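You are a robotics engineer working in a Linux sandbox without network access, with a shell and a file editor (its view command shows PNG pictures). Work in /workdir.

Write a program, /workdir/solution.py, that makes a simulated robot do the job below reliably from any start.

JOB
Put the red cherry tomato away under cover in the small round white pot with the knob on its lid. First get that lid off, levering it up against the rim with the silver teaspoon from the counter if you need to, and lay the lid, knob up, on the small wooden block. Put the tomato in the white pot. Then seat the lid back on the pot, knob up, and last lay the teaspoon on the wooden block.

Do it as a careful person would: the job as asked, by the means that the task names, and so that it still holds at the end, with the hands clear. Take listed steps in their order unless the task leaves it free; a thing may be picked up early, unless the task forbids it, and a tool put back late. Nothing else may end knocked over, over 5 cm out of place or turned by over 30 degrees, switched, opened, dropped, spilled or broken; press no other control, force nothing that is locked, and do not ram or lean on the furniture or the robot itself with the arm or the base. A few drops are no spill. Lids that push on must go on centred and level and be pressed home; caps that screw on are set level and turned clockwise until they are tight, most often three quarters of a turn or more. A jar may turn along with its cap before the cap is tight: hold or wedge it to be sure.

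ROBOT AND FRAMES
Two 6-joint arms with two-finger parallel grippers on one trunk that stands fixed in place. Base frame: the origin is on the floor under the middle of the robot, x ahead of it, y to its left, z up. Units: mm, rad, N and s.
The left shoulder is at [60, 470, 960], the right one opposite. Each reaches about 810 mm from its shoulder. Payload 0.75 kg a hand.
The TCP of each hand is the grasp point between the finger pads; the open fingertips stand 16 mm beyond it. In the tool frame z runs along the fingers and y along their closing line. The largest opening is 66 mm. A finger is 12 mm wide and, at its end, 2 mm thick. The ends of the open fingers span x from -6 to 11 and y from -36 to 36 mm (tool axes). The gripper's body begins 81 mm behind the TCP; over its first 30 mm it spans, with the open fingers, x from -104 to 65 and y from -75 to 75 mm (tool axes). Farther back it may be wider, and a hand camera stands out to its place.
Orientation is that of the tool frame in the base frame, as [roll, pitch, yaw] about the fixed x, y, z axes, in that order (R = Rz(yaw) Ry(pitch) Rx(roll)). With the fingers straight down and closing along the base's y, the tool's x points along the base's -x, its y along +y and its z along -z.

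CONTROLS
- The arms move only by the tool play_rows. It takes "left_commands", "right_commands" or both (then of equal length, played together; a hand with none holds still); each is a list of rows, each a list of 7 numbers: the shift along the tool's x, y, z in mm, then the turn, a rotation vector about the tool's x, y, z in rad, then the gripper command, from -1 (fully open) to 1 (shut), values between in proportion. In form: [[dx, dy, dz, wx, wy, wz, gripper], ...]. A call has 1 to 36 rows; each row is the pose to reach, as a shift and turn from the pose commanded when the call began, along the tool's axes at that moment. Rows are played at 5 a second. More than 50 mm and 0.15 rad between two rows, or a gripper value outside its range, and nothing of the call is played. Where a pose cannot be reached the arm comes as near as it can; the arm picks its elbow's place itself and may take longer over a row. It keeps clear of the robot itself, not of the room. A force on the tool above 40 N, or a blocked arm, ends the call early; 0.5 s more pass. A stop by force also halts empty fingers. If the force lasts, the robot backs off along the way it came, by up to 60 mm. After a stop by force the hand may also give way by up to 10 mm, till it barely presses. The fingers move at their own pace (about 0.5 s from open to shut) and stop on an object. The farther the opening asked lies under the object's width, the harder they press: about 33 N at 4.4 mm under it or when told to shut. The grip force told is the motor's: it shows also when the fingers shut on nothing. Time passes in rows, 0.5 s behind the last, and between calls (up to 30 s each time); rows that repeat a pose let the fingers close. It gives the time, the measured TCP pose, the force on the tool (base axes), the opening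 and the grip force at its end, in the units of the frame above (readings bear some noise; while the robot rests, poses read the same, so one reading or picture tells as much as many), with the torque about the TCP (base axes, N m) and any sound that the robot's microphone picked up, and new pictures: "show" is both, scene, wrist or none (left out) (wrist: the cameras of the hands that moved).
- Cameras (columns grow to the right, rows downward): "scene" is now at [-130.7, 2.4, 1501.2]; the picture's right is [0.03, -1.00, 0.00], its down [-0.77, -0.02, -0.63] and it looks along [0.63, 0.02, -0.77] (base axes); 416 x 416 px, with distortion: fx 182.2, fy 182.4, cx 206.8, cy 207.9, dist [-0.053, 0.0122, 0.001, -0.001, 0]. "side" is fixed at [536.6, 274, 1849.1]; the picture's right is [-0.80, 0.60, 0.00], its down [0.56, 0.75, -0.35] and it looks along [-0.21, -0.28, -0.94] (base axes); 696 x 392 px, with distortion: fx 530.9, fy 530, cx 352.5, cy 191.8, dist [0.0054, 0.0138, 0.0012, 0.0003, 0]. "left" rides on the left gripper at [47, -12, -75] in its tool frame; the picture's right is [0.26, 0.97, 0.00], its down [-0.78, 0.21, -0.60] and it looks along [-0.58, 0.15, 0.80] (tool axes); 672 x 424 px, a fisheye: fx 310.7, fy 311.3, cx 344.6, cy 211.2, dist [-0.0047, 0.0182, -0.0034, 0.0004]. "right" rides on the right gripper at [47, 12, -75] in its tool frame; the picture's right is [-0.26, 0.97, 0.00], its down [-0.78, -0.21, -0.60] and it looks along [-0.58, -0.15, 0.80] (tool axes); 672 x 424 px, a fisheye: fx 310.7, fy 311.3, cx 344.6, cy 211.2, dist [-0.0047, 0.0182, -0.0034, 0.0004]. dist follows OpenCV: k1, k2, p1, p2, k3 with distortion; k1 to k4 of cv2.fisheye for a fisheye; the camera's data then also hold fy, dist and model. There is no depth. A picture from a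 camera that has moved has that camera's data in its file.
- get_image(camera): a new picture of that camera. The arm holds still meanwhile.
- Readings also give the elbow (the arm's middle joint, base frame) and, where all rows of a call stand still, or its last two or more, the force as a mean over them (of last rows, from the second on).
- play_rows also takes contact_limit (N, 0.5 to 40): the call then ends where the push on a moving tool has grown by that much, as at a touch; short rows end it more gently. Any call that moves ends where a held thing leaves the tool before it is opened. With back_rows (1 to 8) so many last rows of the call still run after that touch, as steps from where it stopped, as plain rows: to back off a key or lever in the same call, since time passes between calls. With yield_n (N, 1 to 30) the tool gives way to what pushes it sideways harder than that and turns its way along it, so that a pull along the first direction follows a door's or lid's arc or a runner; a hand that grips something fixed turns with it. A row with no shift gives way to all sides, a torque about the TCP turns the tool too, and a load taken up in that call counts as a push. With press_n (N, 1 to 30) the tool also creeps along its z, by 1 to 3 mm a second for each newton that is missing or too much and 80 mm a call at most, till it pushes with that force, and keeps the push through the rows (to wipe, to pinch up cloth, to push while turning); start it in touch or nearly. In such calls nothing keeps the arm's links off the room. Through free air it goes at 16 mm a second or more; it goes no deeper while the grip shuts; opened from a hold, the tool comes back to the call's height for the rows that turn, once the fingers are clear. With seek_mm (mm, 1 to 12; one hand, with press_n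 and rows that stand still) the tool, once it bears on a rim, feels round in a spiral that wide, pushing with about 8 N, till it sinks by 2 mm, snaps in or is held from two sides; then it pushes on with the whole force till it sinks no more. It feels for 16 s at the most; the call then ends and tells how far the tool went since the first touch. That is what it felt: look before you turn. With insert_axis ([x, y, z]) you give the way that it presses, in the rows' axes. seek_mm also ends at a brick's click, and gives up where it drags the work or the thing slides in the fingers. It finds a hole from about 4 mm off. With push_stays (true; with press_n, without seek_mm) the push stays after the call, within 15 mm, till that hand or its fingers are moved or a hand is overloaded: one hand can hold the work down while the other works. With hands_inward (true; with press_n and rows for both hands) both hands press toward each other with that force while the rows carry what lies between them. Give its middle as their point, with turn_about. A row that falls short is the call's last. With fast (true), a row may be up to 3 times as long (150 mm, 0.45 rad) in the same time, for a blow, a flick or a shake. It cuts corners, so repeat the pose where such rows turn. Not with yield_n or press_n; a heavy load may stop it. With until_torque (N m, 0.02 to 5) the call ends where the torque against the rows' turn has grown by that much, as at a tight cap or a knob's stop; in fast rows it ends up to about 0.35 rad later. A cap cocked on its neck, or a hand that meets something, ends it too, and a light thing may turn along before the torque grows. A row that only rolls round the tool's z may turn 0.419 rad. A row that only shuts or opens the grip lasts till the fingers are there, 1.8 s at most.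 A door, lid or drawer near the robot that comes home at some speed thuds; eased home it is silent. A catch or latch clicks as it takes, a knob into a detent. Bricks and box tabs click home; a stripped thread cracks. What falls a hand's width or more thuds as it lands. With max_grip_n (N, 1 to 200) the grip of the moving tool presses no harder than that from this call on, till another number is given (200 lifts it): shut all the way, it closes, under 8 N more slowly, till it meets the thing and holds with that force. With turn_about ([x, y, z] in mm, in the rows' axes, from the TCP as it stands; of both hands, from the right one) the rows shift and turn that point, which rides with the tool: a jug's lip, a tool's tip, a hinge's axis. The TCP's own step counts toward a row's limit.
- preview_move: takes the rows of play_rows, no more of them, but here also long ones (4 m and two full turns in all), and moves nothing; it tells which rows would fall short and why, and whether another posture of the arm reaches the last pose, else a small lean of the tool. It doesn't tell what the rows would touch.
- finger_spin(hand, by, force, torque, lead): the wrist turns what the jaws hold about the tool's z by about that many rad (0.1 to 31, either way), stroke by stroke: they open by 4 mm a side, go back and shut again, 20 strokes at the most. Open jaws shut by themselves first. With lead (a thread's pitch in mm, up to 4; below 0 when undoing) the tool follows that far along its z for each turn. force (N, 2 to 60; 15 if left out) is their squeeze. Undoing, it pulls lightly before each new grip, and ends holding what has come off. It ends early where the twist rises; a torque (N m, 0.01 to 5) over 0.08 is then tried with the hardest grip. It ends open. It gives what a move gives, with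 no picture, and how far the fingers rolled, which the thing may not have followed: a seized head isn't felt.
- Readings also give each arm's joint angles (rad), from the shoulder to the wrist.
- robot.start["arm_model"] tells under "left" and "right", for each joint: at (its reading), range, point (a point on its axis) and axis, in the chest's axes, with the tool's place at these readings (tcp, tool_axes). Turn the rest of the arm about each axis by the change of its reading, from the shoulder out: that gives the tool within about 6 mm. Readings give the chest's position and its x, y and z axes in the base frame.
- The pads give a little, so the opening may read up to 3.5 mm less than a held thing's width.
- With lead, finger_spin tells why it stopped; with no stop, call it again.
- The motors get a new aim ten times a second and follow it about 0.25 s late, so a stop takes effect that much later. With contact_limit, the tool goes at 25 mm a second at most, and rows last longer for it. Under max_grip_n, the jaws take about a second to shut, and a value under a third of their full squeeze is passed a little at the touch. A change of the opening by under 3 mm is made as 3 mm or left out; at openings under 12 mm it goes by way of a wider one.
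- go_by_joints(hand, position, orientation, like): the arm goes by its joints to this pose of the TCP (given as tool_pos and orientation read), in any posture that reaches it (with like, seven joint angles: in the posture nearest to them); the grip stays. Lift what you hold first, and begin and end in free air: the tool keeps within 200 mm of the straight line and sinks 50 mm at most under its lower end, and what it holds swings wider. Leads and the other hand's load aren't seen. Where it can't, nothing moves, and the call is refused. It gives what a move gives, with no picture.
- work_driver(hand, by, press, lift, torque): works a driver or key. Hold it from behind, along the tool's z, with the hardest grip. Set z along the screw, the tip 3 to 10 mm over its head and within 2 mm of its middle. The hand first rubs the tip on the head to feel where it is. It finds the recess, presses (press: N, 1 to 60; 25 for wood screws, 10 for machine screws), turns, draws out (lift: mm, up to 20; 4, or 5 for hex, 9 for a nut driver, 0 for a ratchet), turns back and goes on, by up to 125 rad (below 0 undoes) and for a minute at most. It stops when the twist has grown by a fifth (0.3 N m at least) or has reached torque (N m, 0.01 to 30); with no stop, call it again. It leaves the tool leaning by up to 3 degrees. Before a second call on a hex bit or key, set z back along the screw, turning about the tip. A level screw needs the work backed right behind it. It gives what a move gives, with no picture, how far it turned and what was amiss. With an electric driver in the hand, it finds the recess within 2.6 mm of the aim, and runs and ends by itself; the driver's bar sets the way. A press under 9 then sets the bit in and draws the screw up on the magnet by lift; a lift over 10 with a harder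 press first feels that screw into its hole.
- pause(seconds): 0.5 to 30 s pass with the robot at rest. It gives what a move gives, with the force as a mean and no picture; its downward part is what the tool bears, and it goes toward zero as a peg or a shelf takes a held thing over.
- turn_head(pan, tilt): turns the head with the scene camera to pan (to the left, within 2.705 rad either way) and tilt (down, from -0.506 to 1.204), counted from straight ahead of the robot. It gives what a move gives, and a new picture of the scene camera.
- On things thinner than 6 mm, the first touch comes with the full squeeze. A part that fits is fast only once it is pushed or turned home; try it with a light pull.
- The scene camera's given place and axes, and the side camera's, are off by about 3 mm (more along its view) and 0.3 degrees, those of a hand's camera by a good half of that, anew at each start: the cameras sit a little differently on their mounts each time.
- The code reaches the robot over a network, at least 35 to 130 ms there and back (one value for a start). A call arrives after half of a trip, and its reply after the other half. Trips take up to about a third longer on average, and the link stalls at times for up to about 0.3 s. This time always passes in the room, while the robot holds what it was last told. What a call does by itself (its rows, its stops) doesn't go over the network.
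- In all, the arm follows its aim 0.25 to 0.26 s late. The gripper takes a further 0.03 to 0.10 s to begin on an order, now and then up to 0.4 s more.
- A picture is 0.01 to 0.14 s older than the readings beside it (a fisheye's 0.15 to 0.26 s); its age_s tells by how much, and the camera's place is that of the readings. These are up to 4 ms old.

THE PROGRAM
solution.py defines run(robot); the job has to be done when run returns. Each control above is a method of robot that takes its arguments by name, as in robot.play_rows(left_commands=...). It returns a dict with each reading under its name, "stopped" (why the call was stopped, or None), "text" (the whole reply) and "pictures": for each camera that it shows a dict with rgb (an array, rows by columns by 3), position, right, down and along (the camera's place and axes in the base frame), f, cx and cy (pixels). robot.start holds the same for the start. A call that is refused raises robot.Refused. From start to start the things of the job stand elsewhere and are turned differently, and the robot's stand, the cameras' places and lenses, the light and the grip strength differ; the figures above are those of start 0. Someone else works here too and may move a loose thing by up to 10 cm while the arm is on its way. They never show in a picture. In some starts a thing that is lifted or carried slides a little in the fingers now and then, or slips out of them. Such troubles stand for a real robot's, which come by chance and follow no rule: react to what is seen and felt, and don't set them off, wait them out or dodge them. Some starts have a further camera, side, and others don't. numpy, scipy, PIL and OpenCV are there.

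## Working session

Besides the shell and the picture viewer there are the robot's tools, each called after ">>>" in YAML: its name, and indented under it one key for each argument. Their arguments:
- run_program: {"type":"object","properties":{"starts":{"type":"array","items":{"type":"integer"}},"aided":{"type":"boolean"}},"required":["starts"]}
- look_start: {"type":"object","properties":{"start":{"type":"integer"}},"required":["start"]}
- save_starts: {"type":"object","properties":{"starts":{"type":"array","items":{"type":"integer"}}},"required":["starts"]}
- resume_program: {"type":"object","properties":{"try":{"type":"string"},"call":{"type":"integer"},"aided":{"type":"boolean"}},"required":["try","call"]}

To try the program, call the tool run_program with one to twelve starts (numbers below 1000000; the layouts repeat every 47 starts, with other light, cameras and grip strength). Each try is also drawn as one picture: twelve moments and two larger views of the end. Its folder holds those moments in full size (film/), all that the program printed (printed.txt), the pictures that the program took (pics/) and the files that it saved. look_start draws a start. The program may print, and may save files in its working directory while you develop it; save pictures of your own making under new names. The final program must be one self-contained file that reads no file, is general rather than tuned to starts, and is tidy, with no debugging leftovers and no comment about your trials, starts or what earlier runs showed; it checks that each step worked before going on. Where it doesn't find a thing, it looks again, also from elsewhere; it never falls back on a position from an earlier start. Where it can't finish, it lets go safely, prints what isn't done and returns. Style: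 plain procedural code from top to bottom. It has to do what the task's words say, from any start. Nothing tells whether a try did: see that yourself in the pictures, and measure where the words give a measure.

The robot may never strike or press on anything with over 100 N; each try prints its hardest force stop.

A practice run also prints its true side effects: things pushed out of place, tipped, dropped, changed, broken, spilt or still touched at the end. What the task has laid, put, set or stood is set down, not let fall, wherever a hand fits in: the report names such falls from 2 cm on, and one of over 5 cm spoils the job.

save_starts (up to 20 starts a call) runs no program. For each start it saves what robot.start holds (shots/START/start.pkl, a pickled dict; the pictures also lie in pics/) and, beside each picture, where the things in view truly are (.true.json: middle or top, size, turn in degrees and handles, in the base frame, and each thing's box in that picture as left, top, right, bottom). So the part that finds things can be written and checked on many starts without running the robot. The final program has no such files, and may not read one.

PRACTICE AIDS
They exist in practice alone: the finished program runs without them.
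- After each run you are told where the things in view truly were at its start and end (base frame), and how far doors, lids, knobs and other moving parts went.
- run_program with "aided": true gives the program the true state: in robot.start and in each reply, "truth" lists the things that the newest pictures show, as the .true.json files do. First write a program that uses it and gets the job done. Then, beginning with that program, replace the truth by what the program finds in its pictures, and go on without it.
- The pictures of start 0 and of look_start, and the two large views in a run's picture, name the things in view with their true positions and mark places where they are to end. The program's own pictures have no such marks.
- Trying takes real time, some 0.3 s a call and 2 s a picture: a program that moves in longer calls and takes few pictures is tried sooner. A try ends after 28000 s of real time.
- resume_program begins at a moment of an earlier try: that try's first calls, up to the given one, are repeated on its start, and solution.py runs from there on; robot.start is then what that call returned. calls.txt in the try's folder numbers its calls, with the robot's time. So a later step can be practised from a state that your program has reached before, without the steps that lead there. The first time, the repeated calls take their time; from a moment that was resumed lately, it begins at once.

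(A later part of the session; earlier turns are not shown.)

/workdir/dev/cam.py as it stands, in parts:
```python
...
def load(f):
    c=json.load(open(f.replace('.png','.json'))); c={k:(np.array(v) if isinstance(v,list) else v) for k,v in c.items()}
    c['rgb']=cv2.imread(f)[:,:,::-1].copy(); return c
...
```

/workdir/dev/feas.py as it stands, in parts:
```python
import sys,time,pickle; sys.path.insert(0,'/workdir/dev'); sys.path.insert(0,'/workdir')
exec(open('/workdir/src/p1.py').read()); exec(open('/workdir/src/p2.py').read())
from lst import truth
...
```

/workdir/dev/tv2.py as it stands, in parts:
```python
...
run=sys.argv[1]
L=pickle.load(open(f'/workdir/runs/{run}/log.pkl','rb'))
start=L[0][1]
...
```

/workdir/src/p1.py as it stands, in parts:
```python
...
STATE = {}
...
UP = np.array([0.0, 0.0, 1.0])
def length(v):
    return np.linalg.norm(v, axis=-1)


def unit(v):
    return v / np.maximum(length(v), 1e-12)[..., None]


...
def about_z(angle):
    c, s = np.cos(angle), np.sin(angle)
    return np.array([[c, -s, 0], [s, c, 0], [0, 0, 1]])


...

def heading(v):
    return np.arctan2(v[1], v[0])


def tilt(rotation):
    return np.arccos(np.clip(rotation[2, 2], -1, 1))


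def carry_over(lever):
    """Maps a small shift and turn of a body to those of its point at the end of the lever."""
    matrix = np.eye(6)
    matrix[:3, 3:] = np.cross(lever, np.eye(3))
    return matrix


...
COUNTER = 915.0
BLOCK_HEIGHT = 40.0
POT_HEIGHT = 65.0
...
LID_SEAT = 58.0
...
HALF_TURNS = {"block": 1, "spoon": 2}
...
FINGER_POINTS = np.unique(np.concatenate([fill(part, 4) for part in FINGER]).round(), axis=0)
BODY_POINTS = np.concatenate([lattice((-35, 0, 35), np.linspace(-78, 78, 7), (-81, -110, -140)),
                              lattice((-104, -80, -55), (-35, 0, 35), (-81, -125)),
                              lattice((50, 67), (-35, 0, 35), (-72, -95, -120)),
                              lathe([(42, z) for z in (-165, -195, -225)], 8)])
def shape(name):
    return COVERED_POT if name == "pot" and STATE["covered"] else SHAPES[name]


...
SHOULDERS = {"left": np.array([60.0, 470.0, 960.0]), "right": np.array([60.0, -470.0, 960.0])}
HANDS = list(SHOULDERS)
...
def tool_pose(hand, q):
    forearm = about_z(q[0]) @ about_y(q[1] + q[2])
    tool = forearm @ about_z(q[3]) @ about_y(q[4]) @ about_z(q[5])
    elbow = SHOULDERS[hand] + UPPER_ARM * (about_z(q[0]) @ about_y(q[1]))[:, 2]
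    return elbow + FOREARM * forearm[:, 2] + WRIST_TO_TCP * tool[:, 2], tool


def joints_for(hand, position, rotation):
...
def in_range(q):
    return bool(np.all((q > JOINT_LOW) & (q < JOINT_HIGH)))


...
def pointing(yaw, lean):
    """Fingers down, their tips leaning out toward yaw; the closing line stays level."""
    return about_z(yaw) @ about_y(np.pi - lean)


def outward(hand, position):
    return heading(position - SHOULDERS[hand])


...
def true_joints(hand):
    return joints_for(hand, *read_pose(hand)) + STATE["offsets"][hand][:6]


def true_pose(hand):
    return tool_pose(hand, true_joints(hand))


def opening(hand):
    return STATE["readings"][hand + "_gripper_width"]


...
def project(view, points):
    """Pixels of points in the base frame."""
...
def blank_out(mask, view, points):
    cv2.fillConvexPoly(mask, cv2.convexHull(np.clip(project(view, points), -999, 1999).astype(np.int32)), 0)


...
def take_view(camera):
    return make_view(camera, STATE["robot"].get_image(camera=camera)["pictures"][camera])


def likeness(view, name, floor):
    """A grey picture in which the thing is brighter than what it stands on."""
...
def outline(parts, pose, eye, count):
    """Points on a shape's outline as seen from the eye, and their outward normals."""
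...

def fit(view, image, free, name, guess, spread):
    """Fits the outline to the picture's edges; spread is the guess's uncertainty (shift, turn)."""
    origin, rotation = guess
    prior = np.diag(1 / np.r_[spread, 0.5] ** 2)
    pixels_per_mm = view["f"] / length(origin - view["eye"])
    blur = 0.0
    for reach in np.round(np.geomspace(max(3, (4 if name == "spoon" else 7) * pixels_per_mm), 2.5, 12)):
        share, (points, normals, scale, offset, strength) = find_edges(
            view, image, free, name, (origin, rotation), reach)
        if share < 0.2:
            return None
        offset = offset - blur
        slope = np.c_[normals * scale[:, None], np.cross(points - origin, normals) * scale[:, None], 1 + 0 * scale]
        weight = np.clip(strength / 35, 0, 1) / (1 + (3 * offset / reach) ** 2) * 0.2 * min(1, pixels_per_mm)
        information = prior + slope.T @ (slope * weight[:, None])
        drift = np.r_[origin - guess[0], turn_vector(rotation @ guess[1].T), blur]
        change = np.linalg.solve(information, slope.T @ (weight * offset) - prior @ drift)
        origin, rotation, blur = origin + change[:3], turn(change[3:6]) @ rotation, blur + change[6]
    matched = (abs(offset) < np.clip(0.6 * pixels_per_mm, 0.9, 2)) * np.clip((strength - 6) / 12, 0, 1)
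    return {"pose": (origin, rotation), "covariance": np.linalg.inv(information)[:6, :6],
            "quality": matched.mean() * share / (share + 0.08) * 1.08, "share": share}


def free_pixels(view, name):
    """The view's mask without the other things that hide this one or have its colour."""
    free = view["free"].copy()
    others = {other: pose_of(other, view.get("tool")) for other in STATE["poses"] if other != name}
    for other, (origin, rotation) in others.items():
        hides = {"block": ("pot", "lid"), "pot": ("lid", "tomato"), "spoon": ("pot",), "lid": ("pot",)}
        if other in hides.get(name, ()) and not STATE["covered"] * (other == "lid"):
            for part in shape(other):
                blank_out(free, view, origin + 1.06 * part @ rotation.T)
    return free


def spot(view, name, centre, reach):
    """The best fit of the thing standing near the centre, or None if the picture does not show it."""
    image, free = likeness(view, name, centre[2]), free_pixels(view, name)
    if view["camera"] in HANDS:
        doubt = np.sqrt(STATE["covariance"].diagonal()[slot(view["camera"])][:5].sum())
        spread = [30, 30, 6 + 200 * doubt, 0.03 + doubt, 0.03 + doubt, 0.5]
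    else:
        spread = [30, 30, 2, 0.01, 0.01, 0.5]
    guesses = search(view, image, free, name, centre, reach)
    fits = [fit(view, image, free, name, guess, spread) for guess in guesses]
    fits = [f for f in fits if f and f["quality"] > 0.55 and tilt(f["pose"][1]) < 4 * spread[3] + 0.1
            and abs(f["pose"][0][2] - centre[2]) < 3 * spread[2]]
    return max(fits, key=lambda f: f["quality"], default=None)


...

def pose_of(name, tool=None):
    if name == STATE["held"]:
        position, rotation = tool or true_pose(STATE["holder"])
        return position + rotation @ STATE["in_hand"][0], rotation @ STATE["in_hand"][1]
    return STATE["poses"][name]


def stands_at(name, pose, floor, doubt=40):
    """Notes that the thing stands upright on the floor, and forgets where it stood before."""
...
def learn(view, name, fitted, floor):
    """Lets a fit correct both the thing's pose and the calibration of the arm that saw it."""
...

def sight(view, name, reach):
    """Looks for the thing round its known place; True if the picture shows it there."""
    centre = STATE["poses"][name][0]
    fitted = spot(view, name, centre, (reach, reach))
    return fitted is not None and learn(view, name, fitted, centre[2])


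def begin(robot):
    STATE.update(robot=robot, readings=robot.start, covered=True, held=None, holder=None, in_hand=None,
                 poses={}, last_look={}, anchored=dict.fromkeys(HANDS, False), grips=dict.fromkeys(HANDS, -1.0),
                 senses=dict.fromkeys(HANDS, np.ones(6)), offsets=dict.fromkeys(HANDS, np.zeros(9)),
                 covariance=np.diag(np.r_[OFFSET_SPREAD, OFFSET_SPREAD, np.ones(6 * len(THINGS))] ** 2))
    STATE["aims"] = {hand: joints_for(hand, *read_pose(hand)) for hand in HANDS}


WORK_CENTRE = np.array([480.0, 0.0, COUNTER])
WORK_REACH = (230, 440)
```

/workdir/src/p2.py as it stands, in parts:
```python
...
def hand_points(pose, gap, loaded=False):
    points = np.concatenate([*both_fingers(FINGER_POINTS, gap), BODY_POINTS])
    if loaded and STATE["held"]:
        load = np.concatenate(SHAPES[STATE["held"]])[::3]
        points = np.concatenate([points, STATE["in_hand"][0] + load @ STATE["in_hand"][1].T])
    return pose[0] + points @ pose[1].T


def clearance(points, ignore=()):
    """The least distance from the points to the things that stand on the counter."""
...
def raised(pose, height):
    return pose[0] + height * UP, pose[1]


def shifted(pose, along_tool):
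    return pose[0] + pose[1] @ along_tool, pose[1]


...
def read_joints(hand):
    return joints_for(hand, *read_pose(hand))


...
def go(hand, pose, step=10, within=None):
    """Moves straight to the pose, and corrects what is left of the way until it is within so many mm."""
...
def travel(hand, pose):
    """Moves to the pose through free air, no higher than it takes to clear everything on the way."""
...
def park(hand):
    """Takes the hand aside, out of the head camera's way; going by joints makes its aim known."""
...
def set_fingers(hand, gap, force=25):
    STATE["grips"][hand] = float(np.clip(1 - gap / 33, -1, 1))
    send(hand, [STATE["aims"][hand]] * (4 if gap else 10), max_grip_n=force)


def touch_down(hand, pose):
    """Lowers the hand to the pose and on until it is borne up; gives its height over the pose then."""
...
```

```bash
cd /workdir; python3 - <<'EOF'
s=open('/workdir/src/p1.py').read()
s=s.replace('''def fit(view, image, free, name, guess, spread):
    """Fits the outline to the picture's edges; spread is the guess's uncertainty (shift, turn)."""
    origin, rotation = guess
    prior = np.diag(1 / np.r_[spread, 0.5] ** 2)
''','''def fit(view, image, free, name, guess, covariance):
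    """Fits the outline to the picture's edges, given a guess of the pose and that guess's covariance."""
    origin, rotation = guess
    prior = 4 * np.eye(7)
    prior[:6, :6] = np.linalg.inv(covariance)
''')
s=s.replace("fit(view, image, free, name, guess, spread) for","fit(view, image, free, name, guess, np.diag(spread) ** 2) for")
s=s.replace('''def heading(v):''','''def compose(first, second):
    return first[0] + first[1] @ second[0], first[1] @ second[1]


def inverse(pose):
    return -pose[0] @ pose[1], pose[1].T


def heading(v):''')
s=s.replace('''        position, rotation = tool or true_pose(STATE["holder"])
        return position + rotation @ STATE["in_hand"][0], rotation @ STATE["in_hand"][1]
''','''        return compose(tool or true_pose(STATE["holder"]), STATE["in_hand"])
    if name == "lid" and STATE["covered"]:
        return STATE["poses"]["pot"][0] + LID_SEAT * UP, np.eye(3)
''')
s=s.replace('''    others = {other: pose_of(other, view.get("tool")) for other in STATE["poses"] if other != name}
    for other, (origin, rotation) in others.items():
        hides = {"block": ("pot", "lid"), "pot": ("lid", "tomato"), "spoon": ("pot",), "lid": ("pot",)}
        if other in hides.get(name, ()) and not STATE["covered"] * (other == "lid"):
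            for part in shape(other):
                blank_out(free, view, origin + 1.06 * part @ rotation.T)
    return free
''','''    hides = {"block": ("pot", "lid", "spoon"), "pot": ("lid",), "spoon": ("pot", "lid"), "lid": ("pot",)}
    for other in {*hides.get(name, ()), STATE["held"]} - {name}:
        if other in STATE["poses"] or other and other == STATE["held"]:
            origin, rotation = pose_of(other)
            for part in shape(other):
                middle = part.mean(0)
                blank_out(free, view, origin + (part + 2.5 * unit(part - middle)) @ rotation.T)
    return free
''')
s=s.replace('''def pose_of(name, tool=None):''','''def pose_of(name):''').replace('''compose(tool or true_pose(''','''compose(true_pose(''')
s=s.replace('''def sight(view, name, reach):
    """Looks for the thing round its known place; True if the picture shows it there."""
    centre = STATE["poses"][name][0]
    fitted = spot(view, name, centre, (reach, reach))
    return fitted is not None and learn(view, name, fitted, centre[2])
''','''def sight(view, name, centre, reach, least_share=0.0):
    """Looks for the thing round the centre; True if the picture shows it there."""
    fitted = spot(view, name, centre, reach)
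    return fitted is not None and fitted["share"] > least_share and learn(view, name, fitted, centre[2])
''')
open('/workdir/src/p1.py','w').write(s)
EOF
cat > src/p3.py <<'EOF'


# ---------------------------------------------------------------- looking for things

def views_around():
    """Pictures of the work place, from one viewpoint after another."""
    for hand in HANDS:
        park(hand)
    yield take_view("scene")
    for hand in HANDS:
        for swing in (0.3, 0.75, 1.1):
            yaw = -np.sign(SHOULDERS[hand][1]) * swing
            travel(hand, (SHOULDERS[hand] + about_z(yaw) @ [400, 0, 170], pointing(yaw, 0)))
            yield take_view(hand)
        park(hand)


def find(names):
    """Searches the whole work place for the things."""
    for name in names:
        STATE["poses"].pop(name, None)
    for view in views_around():
        for name in names:
            if name in STATE["poses"]:
                continue
            if not sight(view, name, WORK_CENTRE, WORK_REACH, 0.45) and name in GRIPS and "block" in STATE["poses"]:
                sight(view, name, pose_of("block")[0] + BLOCK_HEIGHT * UP, (70, 70), 0.45)
        missing = [name for name in names if name not in STATE["poses"]]
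        if not missing:
            return
    raise RuntimeError("cannot find the " + " and the ".join(missing))


def look(hand, name):
    """Updates all that the hand's camera shows; gives how far the named thing is from where it was."""
    name = "pot" if name == "lid" and STATE["covered"] else name
    before = pose_of(name)
    view = take_view(hand)
    if STATE["held"]:
        check_hold(view)
    seen = False
    for thing in [name] + [other for other in STATE["poses"] if other not in (name, "crock")]:
        centre = pose_of(thing)[0]
        if sight(view, thing, centre, (20, 20)) or thing == name and sight(view, thing, centre, (130, 130), 0.45):
            seen |= thing == name
    if not seen:
        find([name])
        return np.inf
    after = pose_of(name)
    return length(after[0] - before[0]) + (50 * length(after[1][:, 0] - before[1][:, 0]) if name in HALF_TURNS else 0)


def check_hold(view):
    """Makes sure that the thing is still in the fingers, and measures how it sits there."""
    name, hand = STATE["held"], STATE["holder"]
    if opening(hand) < GRIPS[name]["widths"][0]:
        raise RuntimeError(f"the {name} has slipped out of the fingers")
    guess, (position, rotation) = pose_of(name), view["tool"]
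    play = carry_over(guess[0] - position - rotation @ pad_point(name)) @ np.kron(np.eye(2), rotation)
    covariance = play @ np.diag(GRIPS[name]["play"]) ** 2 @ play.T
    fitted = fit(view, likeness(view, name, COUNTER), free_pixels(view, name), name, guess, covariance)
    if fitted and fitted["quality"] > 0.55:
        STATE["in_hand"] = compose(inverse(view["tool"]), fitted["pose"])


# ---------------------------------------------------------------- choosing how to hold a thing

# For each thing: the grip's height over its foot and depth along the fingers, the gap of the open
# fingers, the squeeze, the openings that mean a hold, and how it may shift and turn between the pads.
GRIPS = {
    "lid": {"height": 31.5, "depth": 10, "gap": 48, "force": 25, "widths": (14, 23),
            "play": (3, 1.5, 3, 0.08, 0.15, 0.08)},
    "tomato": {"height": 13.6, "depth": 11, "gap": 52, "force": 4, "widths": (22, 35),
               "play": (4, 1.5, 4, 0.01, 0.01, 0.01)},
    "spoon": {"height": 2, "depth": 17, "gap": 30, "force": 25, "widths": (2.5, 15),
              "play": (4, 1.5, 3, 0.08, 0.12, 0.08)},
}


def pad_point(name):
    return np.array([2.0, 0.0, GRIPS[name]["depth"]])


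def hold_pose(name, pose, hand, swing, lean):
    """The tool's pose that holds the thing; the spoon is pinched with the fingertips on its floor."""
    rotation = pointing(swing + (heading(pose[1][:, 0]) if name == "spoon" else outward(hand, pose[0])), lean)
    position = pose[0] + GRIPS[name]["height"] * UP - rotation @ pad_point(name)
    if name == "spoon":
        position[2] = pose[0][2] - (FINGER_POINTS @ rotation[2]).min()
    return position, rotation


def strain(hand, pose, name, ignore):
    """How awkward the pose is for the arm; infinite where it is out of reach or touches something."""
    q = joints_for(hand, *pose)
    if not in_range(q):
        return np.inf
    room = clearance(np.concatenate([hand_points(shifted(pose, [0, 0, -back]), GRIPS[name]["gap"])
                                     for back in (0, 30)]), ignore)
    if room < 4 or pose[0][2] + (BODY_POINTS @ pose[1][2]).min() < COUNTER + 8:
        return np.inf
    return (np.pi - tilt(pose[1]) + 0.15 * abs(q[3]) + 0.1 * abs(q[5])
            + 3 * max(0, 0.8 - q[2]) + 0.05 * max(0, 20 - room))


def goal_poses(name, goal, hand, in_hand):
    """The tool's poses that put the held thing at its goal: on the block, or on or in the pot."""
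    origin, rotation = pose_of(goal)
    if name == "tomato":
        middle = compose(in_hand, (13.6 * UP, np.eye(3)))[0]
        tools = [pointing(outward(hand, origin), lean) for lean in np.radians(np.arange(0, 61, 3))]
        return [(origin + POT_HEIGHT * UP + tool @ ([0, 0, TOMATO_DEPTH] - middle), tool) for tool in tools]
    place = origin + (BLOCK_HEIGHT if goal == "block" else LID_SEAT) * UP
    yaws = np.arange(0, 360, 15)
    if name == "spoon":
        yaws = np.degrees(heading(rotation[:, 0])) + np.array([-18, -9, 0, 9, 18, 162, 171, 180, 189, 198])
    return [compose((place, about_z(yaw)), inverse(in_hand)) for yaw in np.radians(yaws)]


TOMATO_DEPTH = 18


def easiest(hand, poses, name, ignore):
    return min(((strain(hand, pose, name, ignore), pose) for pose in poses), key=lambda option: option[0])


def choose_hold(name, pose, goal):
    """The easiest hold as (cost, hand, swing, lean); it costs FAR more if it cannot reach the goal."""
    swings = (0, 180) if name == "spoon" else (0, 20, -20, 40, -40, 65, -65, 90, -90)
    leans = np.arange(-35 if name == "spoon" else 0, 51, 5)
    ignore = (name, "pot") if name == "lid" and STATE["covered"] else (name, "block") if pose[0][2] > COUNTER + 20 \
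        else (name,)
    holds = [(hand, swing, lean) for hand in HANDS for swing in np.radians(swings) for lean in np.radians(leans)]
    costs = [strain(hold[0], hold_pose(name, pose, *hold), name, ignore) for hold in holds]
    best = (np.inf, *holds[0])
    for cost, hold in sorted(zip(costs, holds)):
        if cost < best[0]:
            in_hand = compose(inverse(hold_pose(name, pose, *hold)), pose)
            onward = easiest(hold[0], goal_poses(name, goal, hold[0], in_hand), name, (name, goal))[0]
            best = min(best, (cost + min(onward, FAR), *hold))
    return best


FAR = 10


# ---------------------------------------------------------------- picking up and putting down

def pick_up(name, goal):
    grip = GRIPS[name]
    for _ in range(5):
        cost, hand, *hold = choose_hold(name, pose_of(name), goal)
        if cost == np.inf:
            raise RuntimeError(f"no hand can reach the {name}")
        park(HANDS[1 - HANDS.index(hand)])
        set_fingers(hand, grip["gap"])
        for back, leeway in (([37, 0, -100], 25), ([0, 0, -35], 8)):
            travel(hand, shifted(hold_pose(name, pose_of(name), hand, *hold), back))
            if look(hand, name) > leeway:
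                break
        else:
            break
    else:
        raise RuntimeError(f"the {name} does not stay in its place")
    pose = pose_of(name)
    grasp = hold_pose(name, pose, hand, *hold)
    if name == "spoon":
        touch_down(hand, grasp)
    else:
        go(hand, shifted(grasp, [0, 0, -14]), within=2.5)
        go(hand, grasp, within=1.2)
    set_fingers(hand, 0, grip["force"])
    if not grip["widths"][0] < opening(hand) < grip["widths"][1]:
        raise RuntimeError(f"the fingers have missed the {name}")
    origin, rotation = compose(inverse(true_pose(hand)), pose)
    origin[1] = -grip["height"] * rotation[1, 2]
    STATE.update(held=name, holder=hand, in_hand=(origin, rotation), covered=STATE["covered"] and name != "lid")
    STATE["poses"].pop(name, None)
    go(hand, raised(true_pose(hand), 25), step=6)
    check_hold(take_view(hand))


def line_up(name, goal, stations):
    """Carries the held thing by way of the stations to its goal, and looks at the goal from each."""
    hand = STATE["holder"]

    def target():
        cost, pose = easiest(hand, goal_poses(name, goal, hand, STATE["in_hand"]), name, (goal,))
        return pose if cost < np.inf else None

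    for _ in range(5):
        for (back, aside, up), leeway in stations:
            if target() is None:
                return None
            position, rotation = target()
            offset = about_z(outward(hand, position)) @ [-back, aside * np.sign(SHOULDERS[hand][1]), up]
            travel(hand, (position + offset, rotation))
            if look(hand, goal) > leeway:
                break
        else:
            return target()
    raise RuntimeError(f"the {goal} does not stay in its place")


def let_go(gap):
    hand = STATE["holder"]
    set_fingers(hand, gap)
    STATE["held"] = None
    go(hand, shifted(true_pose(hand), [0, 0, -40]), step=7)
EOF
cat > dev/dbg.py <<'EOF'


# ======================================================== development logging
import pickle as _pickle, copy as _copy, time as _time, traceback as _tb
np.set_printoptions(suppress=True, linewidth=220)
_NM = {'pot': 'sugar bowl', 'block': 'spoon rest block', 'tomato': 'cherry tomato', 'spoon': 'teaspoon', 'crock': 'salt crock', 'lid': 'sugar bowl lid'}
_D = {'views': [], 'truth': {}, 'calls': 0, 'moves': []}
_F = open('dbg.txt', 'w')
def dbg(*a):
    print(f"[{_D['calls']:3d}]", *a, file=_F, flush=True)

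class _Robot:
    def __init__(self, robot):
        self._r = robot; self.start = robot.start; self.Refused = robot.Refused; self._t(robot.start)
    def _t(self, r):
        for x in r.get('truth') or []: _D['truth'][x['name']] = x
    def __getattr__(self, n):
        f = getattr(self._r, n)
        def g(**kw):
            r = f(**kw); _D['calls'] += 1; self._t(r)
            if r.get('stopped'): dbg('   STOPPED', r['stopped'], '|', r['text'][:300].replace('\n', ' '))
            for k in r:
                if 'sound' in k and r[k]: dbg('   SOUND', r[k])
            return r
        return g

def _wrap(name, before=None, after=None):
    f = globals()[name]
    def g(*a, **k):
        if before: before(*a, **k)
        r = f(*a, **k)
        if after: after(r, *a, **k)
        return r
    globals()[name] = g

def _snap():
    return _copy.deepcopy({k: ({a: b for a, b in v.items() if a not in ('pictures', 'truth', 'arm_model')} if k == 'readings' else v) for k, v in STATE.items() if k != 'robot'})

def _tv(view, camera):
    view['id'] = len(_D['views'])
    pic = {k: view[k] for k in ('position', 'right', 'down', 'along', 'f', 'fy', 'cx', 'cy', 'dist', 'model')}
    _D['views'].append({'camera': camera, 'pic': pic, 'png': cv2.imencode('.png', np.asarray(view['rgb']))[1], 'state': _snap(), 'truth': _copy.deepcopy(_D['truth']), 'fits': [], 'call': _D['calls']})
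    dbg(f"VIEW {view['id']} {camera}", *( [true_pose(camera)[0].round(1), f"lean {180-np.degrees(tilt(true_pose(camera)[1])):.0f}"] if camera in HANDS else []))
_wrap('take_view', after=_tv)

def _terr(name, pose):
    t = _D['truth'].get(_NM[name])
    if not t: return ''
    c = pose[0] + pose[1] @ [0, 0, t['size'][2] / 2 if name != 'spoon' else 3.5]
    o = f"err {(c - t['centre']).round(1)}"
    if name in HALF_TURNS: o += f" {(np.degrees(heading(pose[1][:,0]))-t['yaw']+90*HALF_TURNS[name])%(180*HALF_TURNS[name])-90*HALF_TURNS[name]:.0f}deg"
    return o

def _draw(view, name, pose, ok):
    if 'id' in view:
        _D['views'][view['id']]['fits'].append((name, project(view, outline(shape(name), pose, view['eye'], 90)[0]), ok))

def _learn(r, view, name, fitted, floor):
    _draw(view, name, STATE['poses'][name] if r else fitted['pose'], r)
    dbg(f"   {name:6s} q{fitted['quality']:.2f} s{fitted['share']:.2f} at {STATE['poses'][name][0].round(1)}", _terr(name, STATE['poses'][name]), '' if r else 'REJECTED')
_wrap('learn', after=_learn)

def _fit(r, view, image, free, name, guess, cov):
    _D['fit'] = r
_wrap('fit', after=_fit)

def _hold(r, view):
    n = STATE['held']; f = _D['fit']; _draw(view, n, pose_of(n), True)
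    g = compose(STATE['in_hand'], (GRIPS[n]['height'] * UP, np.eye(3)))[0]
    dbg(f"   HOLD {n}", f and f"q{f['quality']:.2f} s{f['share']:.2f}", 'grip pt', g.round(1), 'up', STATE['in_hand'][1][:, 2].round(3), f"tilt {np.degrees(tilt(pose_of(n)[1])):.1f}", _terr(n, pose_of(n)), 'w', opening(STATE['holder']))
_wrap('check_hold', after=_hold)

def _follow(r, hand, path):
    p = tool_pose(hand, path[-1])[0]; R = STATE['readings']
    e = (true_joints(hand) - path[-1]) * 1000
    dbg(f"  move {hand} n{len(path)} to {p.round(1)} e {(true_pose(hand)[0]-p).round(1)} dq {e.round().astype(int)} s {STATE['senses'][hand].astype(int)} F {np.round(R[hand+'_ft_force'])}")
    _D['moves'].append((hand, read_joints(hand), STATE['aims'][hand].copy(), STATE['senses'][hand].copy(), path[-1] - STATE['offsets'][hand][:6], len(path), STATE['anchored'][hand], STATE['held']))
_wrap('follow', after=_follow)
_wrap('set_fingers', after=lambda r, hand, gap, force=25: dbg(f"  fingers {hand} {gap:.0f} -> {opening(hand)} f {STATE['readings'][hand+'_grip_force']}"))
_wrap('touch_down', after=lambda r, *a, **k: dbg('  touch_down ->', r))
_wrap('choose_hold', after=lambda r, *a: dbg('CHOOSE', a[0], a[2], f"{r[0]:.2f}", r[1], np.degrees(r[2:]).round()))
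for _n in ('pick_up', 'line_up', 'let_go', 'find', 'recover', 'relay'):
    if _n in globals(): _wrap(_n, before=lambda *a, _n=_n: dbg(_n.upper(), *[x for x in a if isinstance(x, (str, list))][:2]))

_run = run
def run(robot):
    t0 = _time.process_time()
    try:
        _run(_Robot(robot))
    except Exception:
        dbg(_tb.format_exc()); print(_tb.format_exc()[-600:])
    finally:
        dbg('END', STATE['readings'].get('clock'), 'cpu', round(_time.process_time() - t0), {h: (STATE['offsets'][h] * ([1000] * 6 + [1] * 3)).round() for h in HANDS})
        _D.pop('fit', None)
        _pickle.dump(_D, open('log.pkl', 'wb'))
EOF
cat > dev/sheet.py <<'EOF'
import sys,pickle,cv2,numpy as np
# usage: sheet.py run out ncols scale [ids]
run,out,nc,sc=sys.argv[1],sys.argv[2],int(sys.argv[3]),float(sys.argv[4])
ims=[]
def one(run,i,D):
    v=D['views'][i]; im=cv2.imdecode(v['png'],1)[:,:,::-1].copy()
    k=min(672/im.shape[1],424/im.shape[0])*sc
    im=cv2.resize(im,None,fx=k,fy=k,interpolation=cv2.INTER_AREA if k<1 else cv2.INTER_CUBIC)
    for n,px,ok in v['fits']:
        for p in px:
            if np.all(abs(p)<5000): cv2.circle(im,tuple(((p+.5)*k-.5).round().astype(int).tolist()),0 if sc<1.2 else 1,(0,255,0) if ok else (255,0,255),-1)
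    c=np.zeros((int(424*sc)+1,int(672*sc)+1,3),np.uint8); c[:im.shape[0],:im.shape[1]]=im
    cv2.putText(c,f"{run[:14]} {i} {v['camera'][0]}",(4,14),0,.45,(0,255,255)); return c
if run=='-':
    for a in sys.argv[5:]:
        r,ids=a.split(':'); D=pickle.load(open(f'/workdir/runs/{r}/log.pkl','rb'))
        ims+=[one(r,int(i),D) for i in ids.split(',')]
else:
    D=pickle.load(open(f'/workdir/runs/{run}/log.pkl','rb'))
    ims=[one(run,i,D) for i in ([int(a) for a in sys.argv[5:]] or range(len(D['views'])))]
while len(ims)%nc: ims.append(0*ims[0])
cv2.imwrite(out,np.vstack([np.hstack(ims[i:i+nc]) for i in range(0,len(ims),nc)]))
EOF
cat > dev/x1.py <<'EOF'


def run(robot):
    begin(robot)
    find(["pot", "block", "tomato", "crock", "spoon"])
    pick_up("lid", "block")
    pose = line_up("lid", "block", [((60, -40, 50), 25), ((0, 0, 25), 8)])
    touch_down("left", pose)
    place = pose_of("lid")
    let_go(48)
    stands_at("lid", place, COUNTER + BLOCK_HEIGHT)
    look("left", "lid")
    pick_up("tomato", "pot")
    hand = STATE["holder"]
    pose = line_up("tomato", "pot", [((70, 0, 60), 25)])
    travel(hand, shifted(pose, [0, 0, -50]))
    look(hand, "pot")
    for back in (-25, -10, -3, 0, 3, 6, 9, 12, 15):
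        go(hand, shifted(pose, [0, 0, back]), within=1.2 if back <= 0 else None)
        take_view("side"); dbg(back, _D['truth']['cherry tomato']['centre'], _D['truth']['sugar bowl']['centre'])
    take_view(hand)
    let_go(opening(hand) + 5)
    take_view(hand); take_view("side"); dbg(_D['truth']['cherry tomato']['centre'], _D['truth']['sugar bowl']['centre'])
    park(hand); take_view("scene")
    pick_up("lid", "pot")
    pose = line_up("lid", "pot", [((40, 100, 40), 25), ((60, 0, 50), 8), ((0, 0, 25), 8)])
    touch_down("left", pose)
    take_view("left")
    let_go(48)
    take_view("left"); take_view("side"); dbg(_D['truth']['sugar bowl lid']['centre'], _D['truth']['sugar bowl']['centre'])
EOF
cat src/p1.py src/p2.py src/p3.py dev/x1.py dev/dbg.py > solution.py; python3 -c "import ast;ast.parse(open('solution.py').read())"
```

```text
(no output)
```

>>> run_program:
  starts: [0]
  aided: true

```text
start 0: the program ran to its end; ended at 84 s after 42 calls; force stops 0; side effects: sugar bowl lid is still touched; picture: runs/005_start0/film.png
truly, at the start (base frame, mm): sugar bowl lid middle [490.0, 29.0, 991.0], turned -90.0 degrees; spoon rest block middle [441.0, 204.0, 935.0], turned 8.0 degrees; cherry tomato middle [532.0, -206.0, 929.0], turned 57.0 degrees; sugar bowl middle [490.0, 29.0, 947.0], turned -90.0 degrees; teaspoon middle [400.0, -41.0, 918.0], turned -90.0 degrees; canister lid middle [650.0, -180.0, 1042.0], turned -90.0 degrees; salt crock middle [650.0, -180.0, 974.0], turned -90.0 degrees
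truly, at the end (base frame, mm): sugar bowl lid middle [278.0, 446.0, 1126.0], turned -51.0 degrees; spoon rest block middle [441.0, 204.0, 935.0], turned 8.0 degrees; cherry tomato middle [532.0, -206.0, 929.0], turned 57.0 degrees; sugar bowl middle [490.0, 29.0, 947.0], turned -90.0 degrees; teaspoon middle [400.0, -41.0, 918.0], turned -90.0 degrees; front right burner knob middle [278.0, 520.0, 855.0], turned to 0.0 degrees (shut 0.0, open 180.0); back right burner knob middle [278.0, 620.0, 855.0], turned to 0.0 degrees (shut 0.0, open 180.0)
truly, parts that move: front right burner knob turns from 0 (shut) to 180 (open) degrees: 0 at the start, 0 to 0 on the way, 0 at the end; back right burner knob turns from 0 (shut) to 180 (open) degrees: 0 at the start, 0 to 0 on the way, 0 at the end; wide chest top drawer slides from 0 (shut) to 418 (open) mm: 0 at the start, 0 to 0 on the way, 0 at the end
Traceback (most recent call last):
  File "solution.py", line 965, in run
    _run(_Robot(robot))
    ~~~~^^^^^^^^^^^^^^^
  File "solution.py", line 853, in run
    pose = line_up("lid", "block", [((60, -40, 50), 25), ((0, 0, 25), 8)])
  File "solution.py", line 907, in g
    r = f(*a, **k)
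  File "solution.py", line 839, in line_up
    raise RuntimeError(f"the {goal} does not stay in its place")
RuntimeError: the block does not stay in its place
```

```bash
cd /workdir; cat runs/005_start0/dbg.txt | cut -c1-200; python3 dev/sheet.py 005_start0 pics/a.png 3 0.8 0 1 2 3 4 5
```

```text
[  0] FIND ['pot', 'block', 'tomato', 'crock', 'spoon']
[  1]   move left n13 to [ 290.   451.2 1155. ] e [-0.7  1.5  0.9] dq [ 20  -5   1 -16  -2  15] s [ 1 -1  1  1 -1  1] F [11. -1. 10.]
[  3]   move right n14 to [ 290.  -451.2 1155. ] e [-1.5 -3.1  1.9] dq [-28 -13   4  18  -6 -21] s [-1 -1  1 -1 -1 -1] F [10.  2. 11.]
[  5] VIEW 0 scene
[  5]    pot    q0.97 s1.00 at [494.8  36.9 915. ] err [4.8 7.9 0.5] 
[  5]    block  q1.00 s1.00 at [445.1 213.3 915. ] err [ 4.1  9.3 -0. ] 1deg 
[  5]    tomato q0.99 s1.00 at [ 534.4 -197.   915. ] err [ 2.4  9.  -0.5] 
[  5]    crock  q1.00 s1.00 at [ 651.8 -171.4  915. ] err [1.8 8.6 0. ] 
[  5]    spoon  q0.92 s1.00 at [404.1 -32.5 915. ] err [4.1 8.5 0.5] -173deg 
[  5] PICK_UP lid block
[  5] CHOOSE lid block 1.09 left [ 0. 30.]
[  6]   fingers left 48 -> 47.9 f 0.2
[  7]   move left n16 to [ 434.4   97.1 1082.3] e [-2.5  1.5 -0.6] dq [-2 -5  6  1  8 -4] s [-1  1 -1 -1 -1  1] F [-14.  14.  -8.]
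[  8] VIEW 1 left [ 431.9   98.6 1081.7] lean 30
[  8]    pot    q1.00 s0.95 at [494.9  33.7 915. ] err [4.8 4.7 0.5] 
[  8]    block  q0.80 s0.29 at [441.9 208.9 915. ] err [ 0.9  4.9 -0. ] 2deg 
[  8]    spoon  q0.95 s0.74 at [410.7 -36.1 915. ] err [10.7  4.9  0.5] 2deg 
[  9]   move left n4 to [ 482.9   50.1 1044.5] e [-0.5  1.3 -2.4] dq [ 0 -3 11  4 -4  3] s [-1  1 -1  1  1  1] F [-16.  19.  -8.]
[ 10] VIEW 2 left [ 482.4   51.5 1042.1] lean 30
[ 10]    pot    q0.97 s0.72 at [496.5  35.1 915. ] err [6.5 6.1 0.5] 
[ 10]    spoon  q0.87 s0.34 at [408.8 -36.1 915. ] err [8.8 4.9 0.5] 2deg 
[ 11]   move left n2 to [ 489.2   42.4 1026.3] e [ 1.4 -1.6  1.5] dq [ -1   6 -13   1   2  -1] s [-1  1 -1  1 -1 -1] F [-15.  17.  -5.]
[ 12]   move left n1 to [ 489.2   42.4 1026.3] e [-0.7 -0.  -4.4] dq [-1  2 10  2 -6 -1] s [-1 -1  1 -1 -1 -1] F [ 22. -24.   6.]
[ 13]   move left n1 to [ 489.2   42.4 1026.3] e [-1.1 -0.1 -1.8] dq [-2  0  4  0  0 -7] s [ 1 -1 -1 -1  1 -1] F [ 2. -3. -5.]
[ 14]   move left n2 to [ 494.1   37.5 1014.2] e [-0.4 -0.5  0.4] dq [ 0  4 -9 -2  9 -6] s [ 1  1 -1 -1 -1  1] F [-18.  20.  -6.]
[ 15]   fingers left 0 -> 18.4 f 22.7
[ 16]   move left n5 to [ 495.7   36.3 1040. ] e [-1.5  1.  -2. ] dq [ 0 -2  8  0  4  6] s [ 1  1 -1 -1  1  1] F [-20.  22. -11.]
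[ 17] VIEW 3 left [ 494.2   37.3 1038. ] lean 30
[ 17]    HOLD lid q0.90 s0.41 grip pt [ 2.9 -0.1 10. ] up [-0.507 -0.002 -0.862] tilt 0.8 err [6.7 5.7 0.4] w 18.4
[ 17] LINE_UP lid block
[ 18]   move left n15 to [ 367.8  210.5 1046.6] e [ 0.6  1.2 -3.6] dq [ 1  6  3  5  2 -6] s [ 1 -1  1  1 -1 -1] F [ 12. -13.   5.]
[ 19] VIEW 4 left [ 368.3  211.7 1042.9] lean 30
[ 19]    HOLD lid q0.98 s0.80 grip pt [ 2.4  0.  10.3] up [-0.511 -0.003 -0.86 ] tilt 0.9 err [2.8 2.4 0.3] w 18.4
[ 19]    pot    q0.84 s0.28 at [496.4  35.1 915. ] err [6.3 6.  0.5] 
[ 19]    spoon  q0.98 s1.00 at [409. -37. 915.] err [9.  4.  0.5] 2deg 
[ 19] FIND ['block']
[ 20]   move left n13 to [ 290.   451.2 1155. ] e [-1.6  0.1  1.2] dq [ -1 -12   6   2  -7  -2] s [ 1  1 -1 -1  1  1] F [-10.  -0. -15.]
[ 22] VIEW 5 scene
[ 22]    block  q1.00 s1.00 at [445.1 213.3 915. ] err [ 4.1  9.3 -0. ] 2deg 
[ 23]   move left n13 to [ 370.3  214.9 1046.6] e [-0.8  0.5  1.3] dq [ 0 -4  1 -1  2 -1] s [-1  1  1 -1 -1  1] F [ 1. -1.  7.]
[ 24] VIEW 6 left [ 369.5  215.4 1047.9] lean 31
[ 24]    HOLD lid q0.98 s0.80 grip pt [ 3.  -0.1 10.2] up [-0.509 -0.003 -0.861] tilt 0.2 err [2.8 2.9 0.1] w 18.4
[ 24]    pot    q0.88 s0.35 at [496.8  35.  915. ] err [6.7 6.  0.5] 
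[ 24]    spoon  q0.99 s1.00 at [409.1 -37.3 915. ] err [9.1 3.7 0.5] 2deg 
[ 24] FIND ['block']
[ 25]   move left n13 to [ 290.   451.2 1155. ] e [-1.3 -0.7  1.3] dq [-2 -7  1 -2 -1 -3] s [ 1  1 -1 -1  1  1] F [ -8.  -0. -14.]
[ 27] VIEW 7 scene
[ 27]    block  q1.00 s1.00 at [445.1 213.3 915. ] err [ 4.1  9.3 -0. ] 1deg 
[ 28]   move left n13 to [ 370.8  214.8 1046.8] e [-0.5  0.6  1.1] dq [ 1 -3 -1 -2  3  3] s [-1  1  1 -1 -1  1] F [0. 0. 5.]
[ 29] VIEW 8 left [ 370.3  215.3 1047.9] lean 31
[ 29]    HOLD lid q0.98 s0.81 grip pt [ 4.4 -0.1 14.1] up [-0.475  0.002 -0.88 ] tilt 2.3 err [ 2.6  3.1 -0.9] w 18.4
[ 29]    pot    q0.87 s0.33 at [496.8  35.  915. ] err [6.8 6.  0.5] 
[ 29]    spoon  q0.98 s1.00 at [409.2 -37.4 915. ] err [9.2 3.5 0.5] 2deg 
[ 29] FIND ['block']
[ 30]   move left n13 to [ 290.   451.2 1155. ] e [-0.3 -0.2  0.7] dq [ 1 -5  2 -2 -5  3] s [ 1  1 -1 -1  1  1] F [ -8.   0. -13.]
[ 32] VIEW 9 scene
[ 32]    block  q1.00 s1.00 at [445.1 213.2 915. ] err [ 4.1  9.2 -0. ] 1deg 
[ 33]   move left n12 to [ 370.6  214.7 1050.9] e [-1.   1.1  1.9] dq [ 3 -5 -1 -6  6  3] s [-1  1  1 -1 -1  1] F [ 2. -0.  6.]
[ 34] VIEW 10 left [ 369.6  215.8 1052.8] lean 28
[ 34]    HOLD lid q0.98 s0.77 grip pt [ 6.7  0.1 18.3] up [-0.47   0.006 -0.883] tilt 0.5 err [ 2.   3.3 -1. ] w 18.4
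[ 34]    pot    q0.84 s0.29 at [496.9  35.  915. ] err [6.9 6.  0.5] 
[ 34]    spoon  q0.99 s1.00 at [409.2 -37.5 915. ] err [9.2 3.5 0.5] 2deg 
[ 34] FIND ['block']
[ 35]   move left n12 to [ 290.   451.2 1155. ] e [ 0.   0.6 -0.3] dq [ 3 -4  4 -1 -6  3] s [ 1  1 -1 -1  1  1] F [ -8.  -1. -13.]
[ 37] VIEW 11 scene
[ 37]    block  q1.00 s1.00 at [445.1 213.2 915. ] err [ 4.1  9.2 -0. ] 1deg 
[ 38]   move left n12 to [ 370.6  214.5 1055.8] e [-0.9  1.1  1.6] dq [ 2 -6  1 -4  4  4] s [-1  1  1 -1 -1  1] F [ 1. -0.  7.]
[ 39] VIEW 12 left [ 369.7  215.5 1057.4] lean 28
[ 39]    HOLD lid q0.98 s0.77 grip pt [ 6.8  0.1 18.6] up [-0.467  0.004 -0.885] tilt 0.2 err [ 2.2  3.3 -0.8] w 18.4
[ 39]    pot    q0.86 s0.31 at [496.9  34.9 915. ] err [6.9 6.  0.5] 
[ 39]    spoon  q0.98 s1.00 at [409.2 -37.6 915. ] err [9.2 3.4 0.5] 2deg 
[ 39] FIND ['block']
[ 40]   move left n12 to [ 290.   451.2 1155. ] e [-0.5 -0.5  1.1] dq [ 1 -1 -3 -4  3  4] s [ 1  1 -1 -1  1  1] F [ -8.   1. -14.]
[ 42] VIEW 13 scene
[ 42]    block  q1.00 s1.00 at [445.1 213.3 915. ] err [ 4.1  9.3 -0. ] 2deg 
[ 42] Traceback (most recent call last):
  File "solution.py", line 965, in run
    _run(_Robot(robot))
    ~~~~^^^^^^^^^^^^^^^
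  File "solution.py", line 853, in run
    pose = line_up("lid", "block", [((60, -40, 50), 25), ((0, 0, 25), 8)])
  File "solution.py", line 907, in g
    r = f(*a, **k)
  File "solution.py", line 839, in line_up
    raise RuntimeError(f"the {goal} does not stay in its place")
RuntimeError: the block does not stay in its place

[ 42] END 83.7 cpu 16 {'left': array([ 44.,  -6.,   4., -71.,   8.,  15.,   0.,   0.,  -0.]), 'right': array([0., 0., 0., 0., 0., 0., 0., 0., 0.])}
```

View /workdir/pics/a.png

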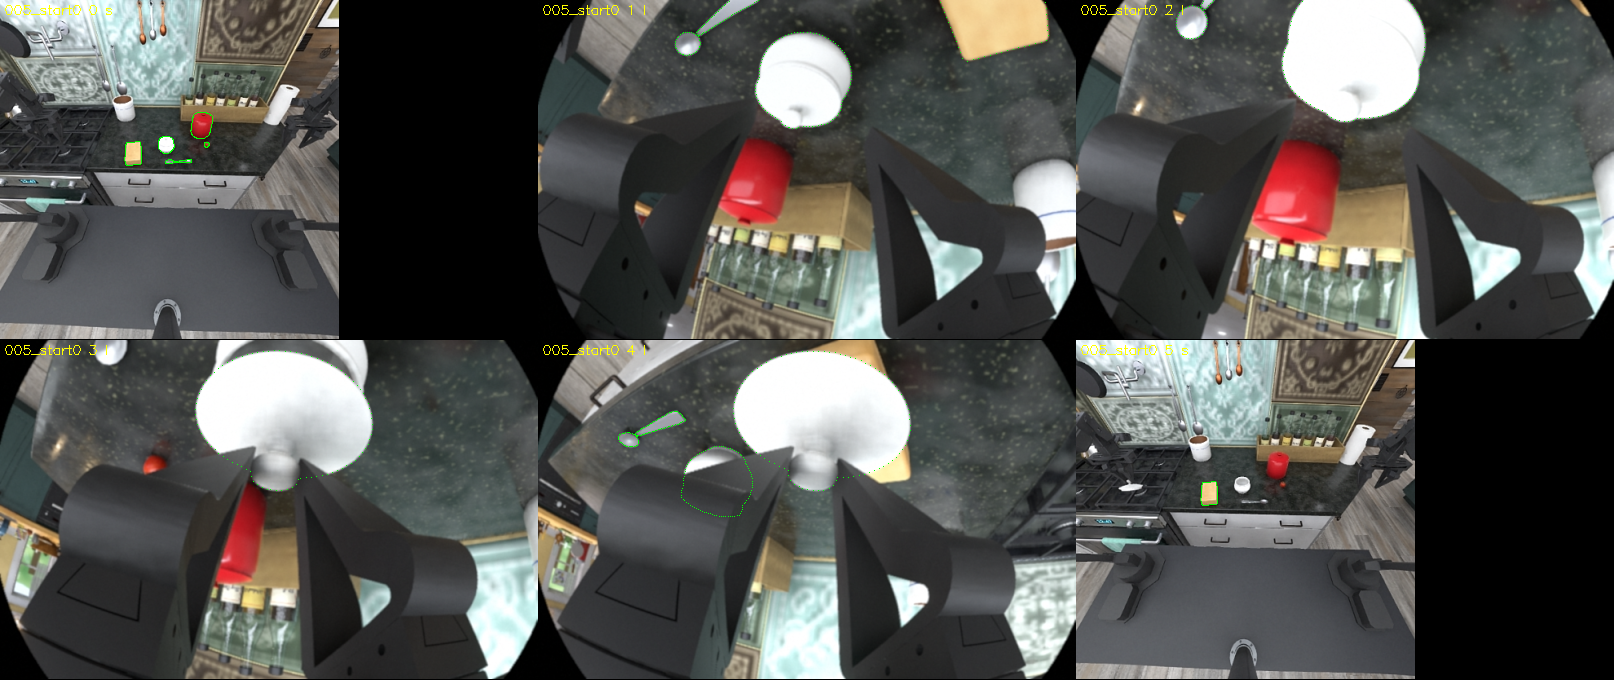

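```bash
cd /workdir; cat > dev/lag.py <<'EOF'
import sys,pickle,numpy as np
np.set_printoptions(suppress=True,linewidth=200)
D=pickle.load(open(f'/workdir/runs/{sys.argv[1]}/log.pkl','rb'))
prev={}
f=lambda v:' '.join(f'{x*1000:5.0f}' for x in v)
for h,q,a,s,t,n,anch,held in D['moves']:
    if h in prev and anch: print(h[0],f'{n:2d}',q[1:3].round(2),'| dq',f(q-prev[h][0]),'| daim',f(a-prev[h][1]),'| lag',f(a-q),held or '')
    prev[h]=(q,a)
EOF
python3 dev/lag.py 005_start0; cat runs/005_start0/calls.txt | head -20 | cut -c1-250
```

```text
l 16 [0.43 1.08] | dq  -723   615  -351    17  -772    62 | daim  -704   628  -370    -2  -776    84 | lag    -0    -0   -20    -3    -5     7 
l  4 [0.7 0.8] | dq   -31   270  -277    52    -5    19 | daim   -31   273  -288    53     5    16 | lag    -0     3   -31    -2     6     3 
l  2 [0.75 0.77] | dq   -11    49   -31    15   -30   -27 | daim   -10    43   -18    14   -40   -33 | lag     0    -3   -18    -3    -4    -2 
l  1 [0.75 0.8 ] | dq    -1    -4    23     0    -8    -0 | daim     0   -46    31    -0    -2     0 | lag     1   -45   -10    -4     1    -2 
l  1 [0.74 0.79] | dq    -0    -2    -5    -1     5    -6 | daim     2    -2   -14    -2     7     0 | lag     4   -45   -18    -4     3     5 
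l  2 [0.78 0.77] | dq     1    34   -25    -3    -9     2 | daim     2    70   -16    -0   -24     5 | lag     4    -9   -10    -2   -12     8 
l  5 [0.79 0.67] | dq     0    11   -97     3    88     8 | daim     0    10  -100    -0    99     0 | lag     4    -9   -13    -4    -1     1 lid
l 15 [0.03 1.71] | dq    27  -755  1039   154  -270  -306 | daim    26  -778  1050   155  -273  -303 | lag     3   -32    -3    -3    -4     4 lid
l 13 [-0.18  1.43] | dq   673  -218  -275  -150   985   218 | daim   675  -179  -292  -151   999   219 | lag     4     7   -20    -4     9     5 lid
l 13 [0.02 1.71] | dq  -658   202   277   134  -990  -189 | daim  -664   195   296   136 -1004  -190 | lag    -2    -1    -1    -1    -5     4 lid
l 13 [-0.18  1.43] | dq   657  -197  -282  -137   997   188 | daim   663  -195  -297  -136  1005   190 | lag     4     2   -15    -0     4     6 lid
l 13 [0.02 1.71] | dq  -654   201   276   131  -992  -174 | daim  -660   197   292   131 -1002  -181 | lag    -3    -2     1    -0    -6    -1 lid
l 13 [-0.18  1.43] | dq   656  -199  -276  -131   989   181 | daim   660  -197  -293  -131  1002   181 | lag     1     0   -16    -0     7    -1 lid
l 12 [0.04 1.66] | dq  -654   215   229   117  -919  -169 | daim  -659   215   246   121  -935  -169 | lag    -5     0     1     4    -9    -1 lid
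l 12 [-0.18  1.43] | dq   656  -214  -227  -115   918   168 | daim   659  -215  -246  -120   935   168 | lag    -1    -1   -18    -1     8    -1 lid
l 12 [0.04 1.64] | dq  -659   215   209   120  -896  -169 | daim  -662   218   226   123  -910  -170 | lag    -4     1    -1     2    -6    -1 lid
l 12 [-0.17  1.42] | dq   656  -213  -216  -123   904   170 | daim   662  -217  -226  -123   910   169 | lag     1    -4   -11     2    -0    -2 lid
1 3.8 s play_rows
2 4.6 s go_by_joints
3 8.8 s play_rows
4 9.7 s go_by_joints
5 9.8 s get_image
6 16.9 s play_rows
7 21.1 s play_rows
8 21.2 s get_image
9 23.2 s play_rows
10 23.3 s get_image
11 24.9 s play_rows
12 26.1 s play_rows
13 27.3 s play_rows
14 28.7 s play_rows
15 32.2 s play_rows
16 34.2 s play_rows
17 34.3 s get_image
18 38.8 s play_rows
19 38.9 s get_image
20 43.2 s play_rows
```

```bash
cd /workdir; cat > dev/creep.py <<'EOF'
import sys,pickle,numpy as np
from scipy.spatial.transform import Rotation
np.set_printoptions(suppress=True,linewidth=200)
D=pickle.load(open(f'/workdir/runs/{sys.argv[1]}/log.pkl','rb'))
for i,v in enumerate(D['views']):
    h=v['camera']
    if h in('left','right'):
        r=v['state']['readings'];R=Rotation.from_euler('xyz',r[h+'_orientation']).as_matrix()
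        print(i,h,((np.array(v['pic']['position'])-r[h+'_tool_pos'])@R).round(2),(np.array(v['pic']['along'])@R).round(4))
EOF
python3 dev/creep.py 005_start0
```

```text
1 left [ 47.57 -11.76 -75.97] [-0.5771  0.152   0.8023]
2 left [ 48.1  -11.56 -76.  ] [-0.5783  0.152   0.8016]
3 left [ 47.93 -11.77 -76.02] [-0.5782  0.1527  0.8016]
4 left [ 47.54 -11.61 -75.83] [-0.5777  0.1529  0.8018]
6 left [ 48.06 -11.68 -75.88] [-0.5777  0.1517  0.802 ]
8 left [ 47.69 -11.71 -75.57] [-0.5769  0.152   0.8026]
10 left [ 47.78 -11.56 -75.81] [-0.5779  0.1522  0.8018]
12 left [ 47.9  -11.45 -75.63] [-0.5787  0.1518  0.8012]
```

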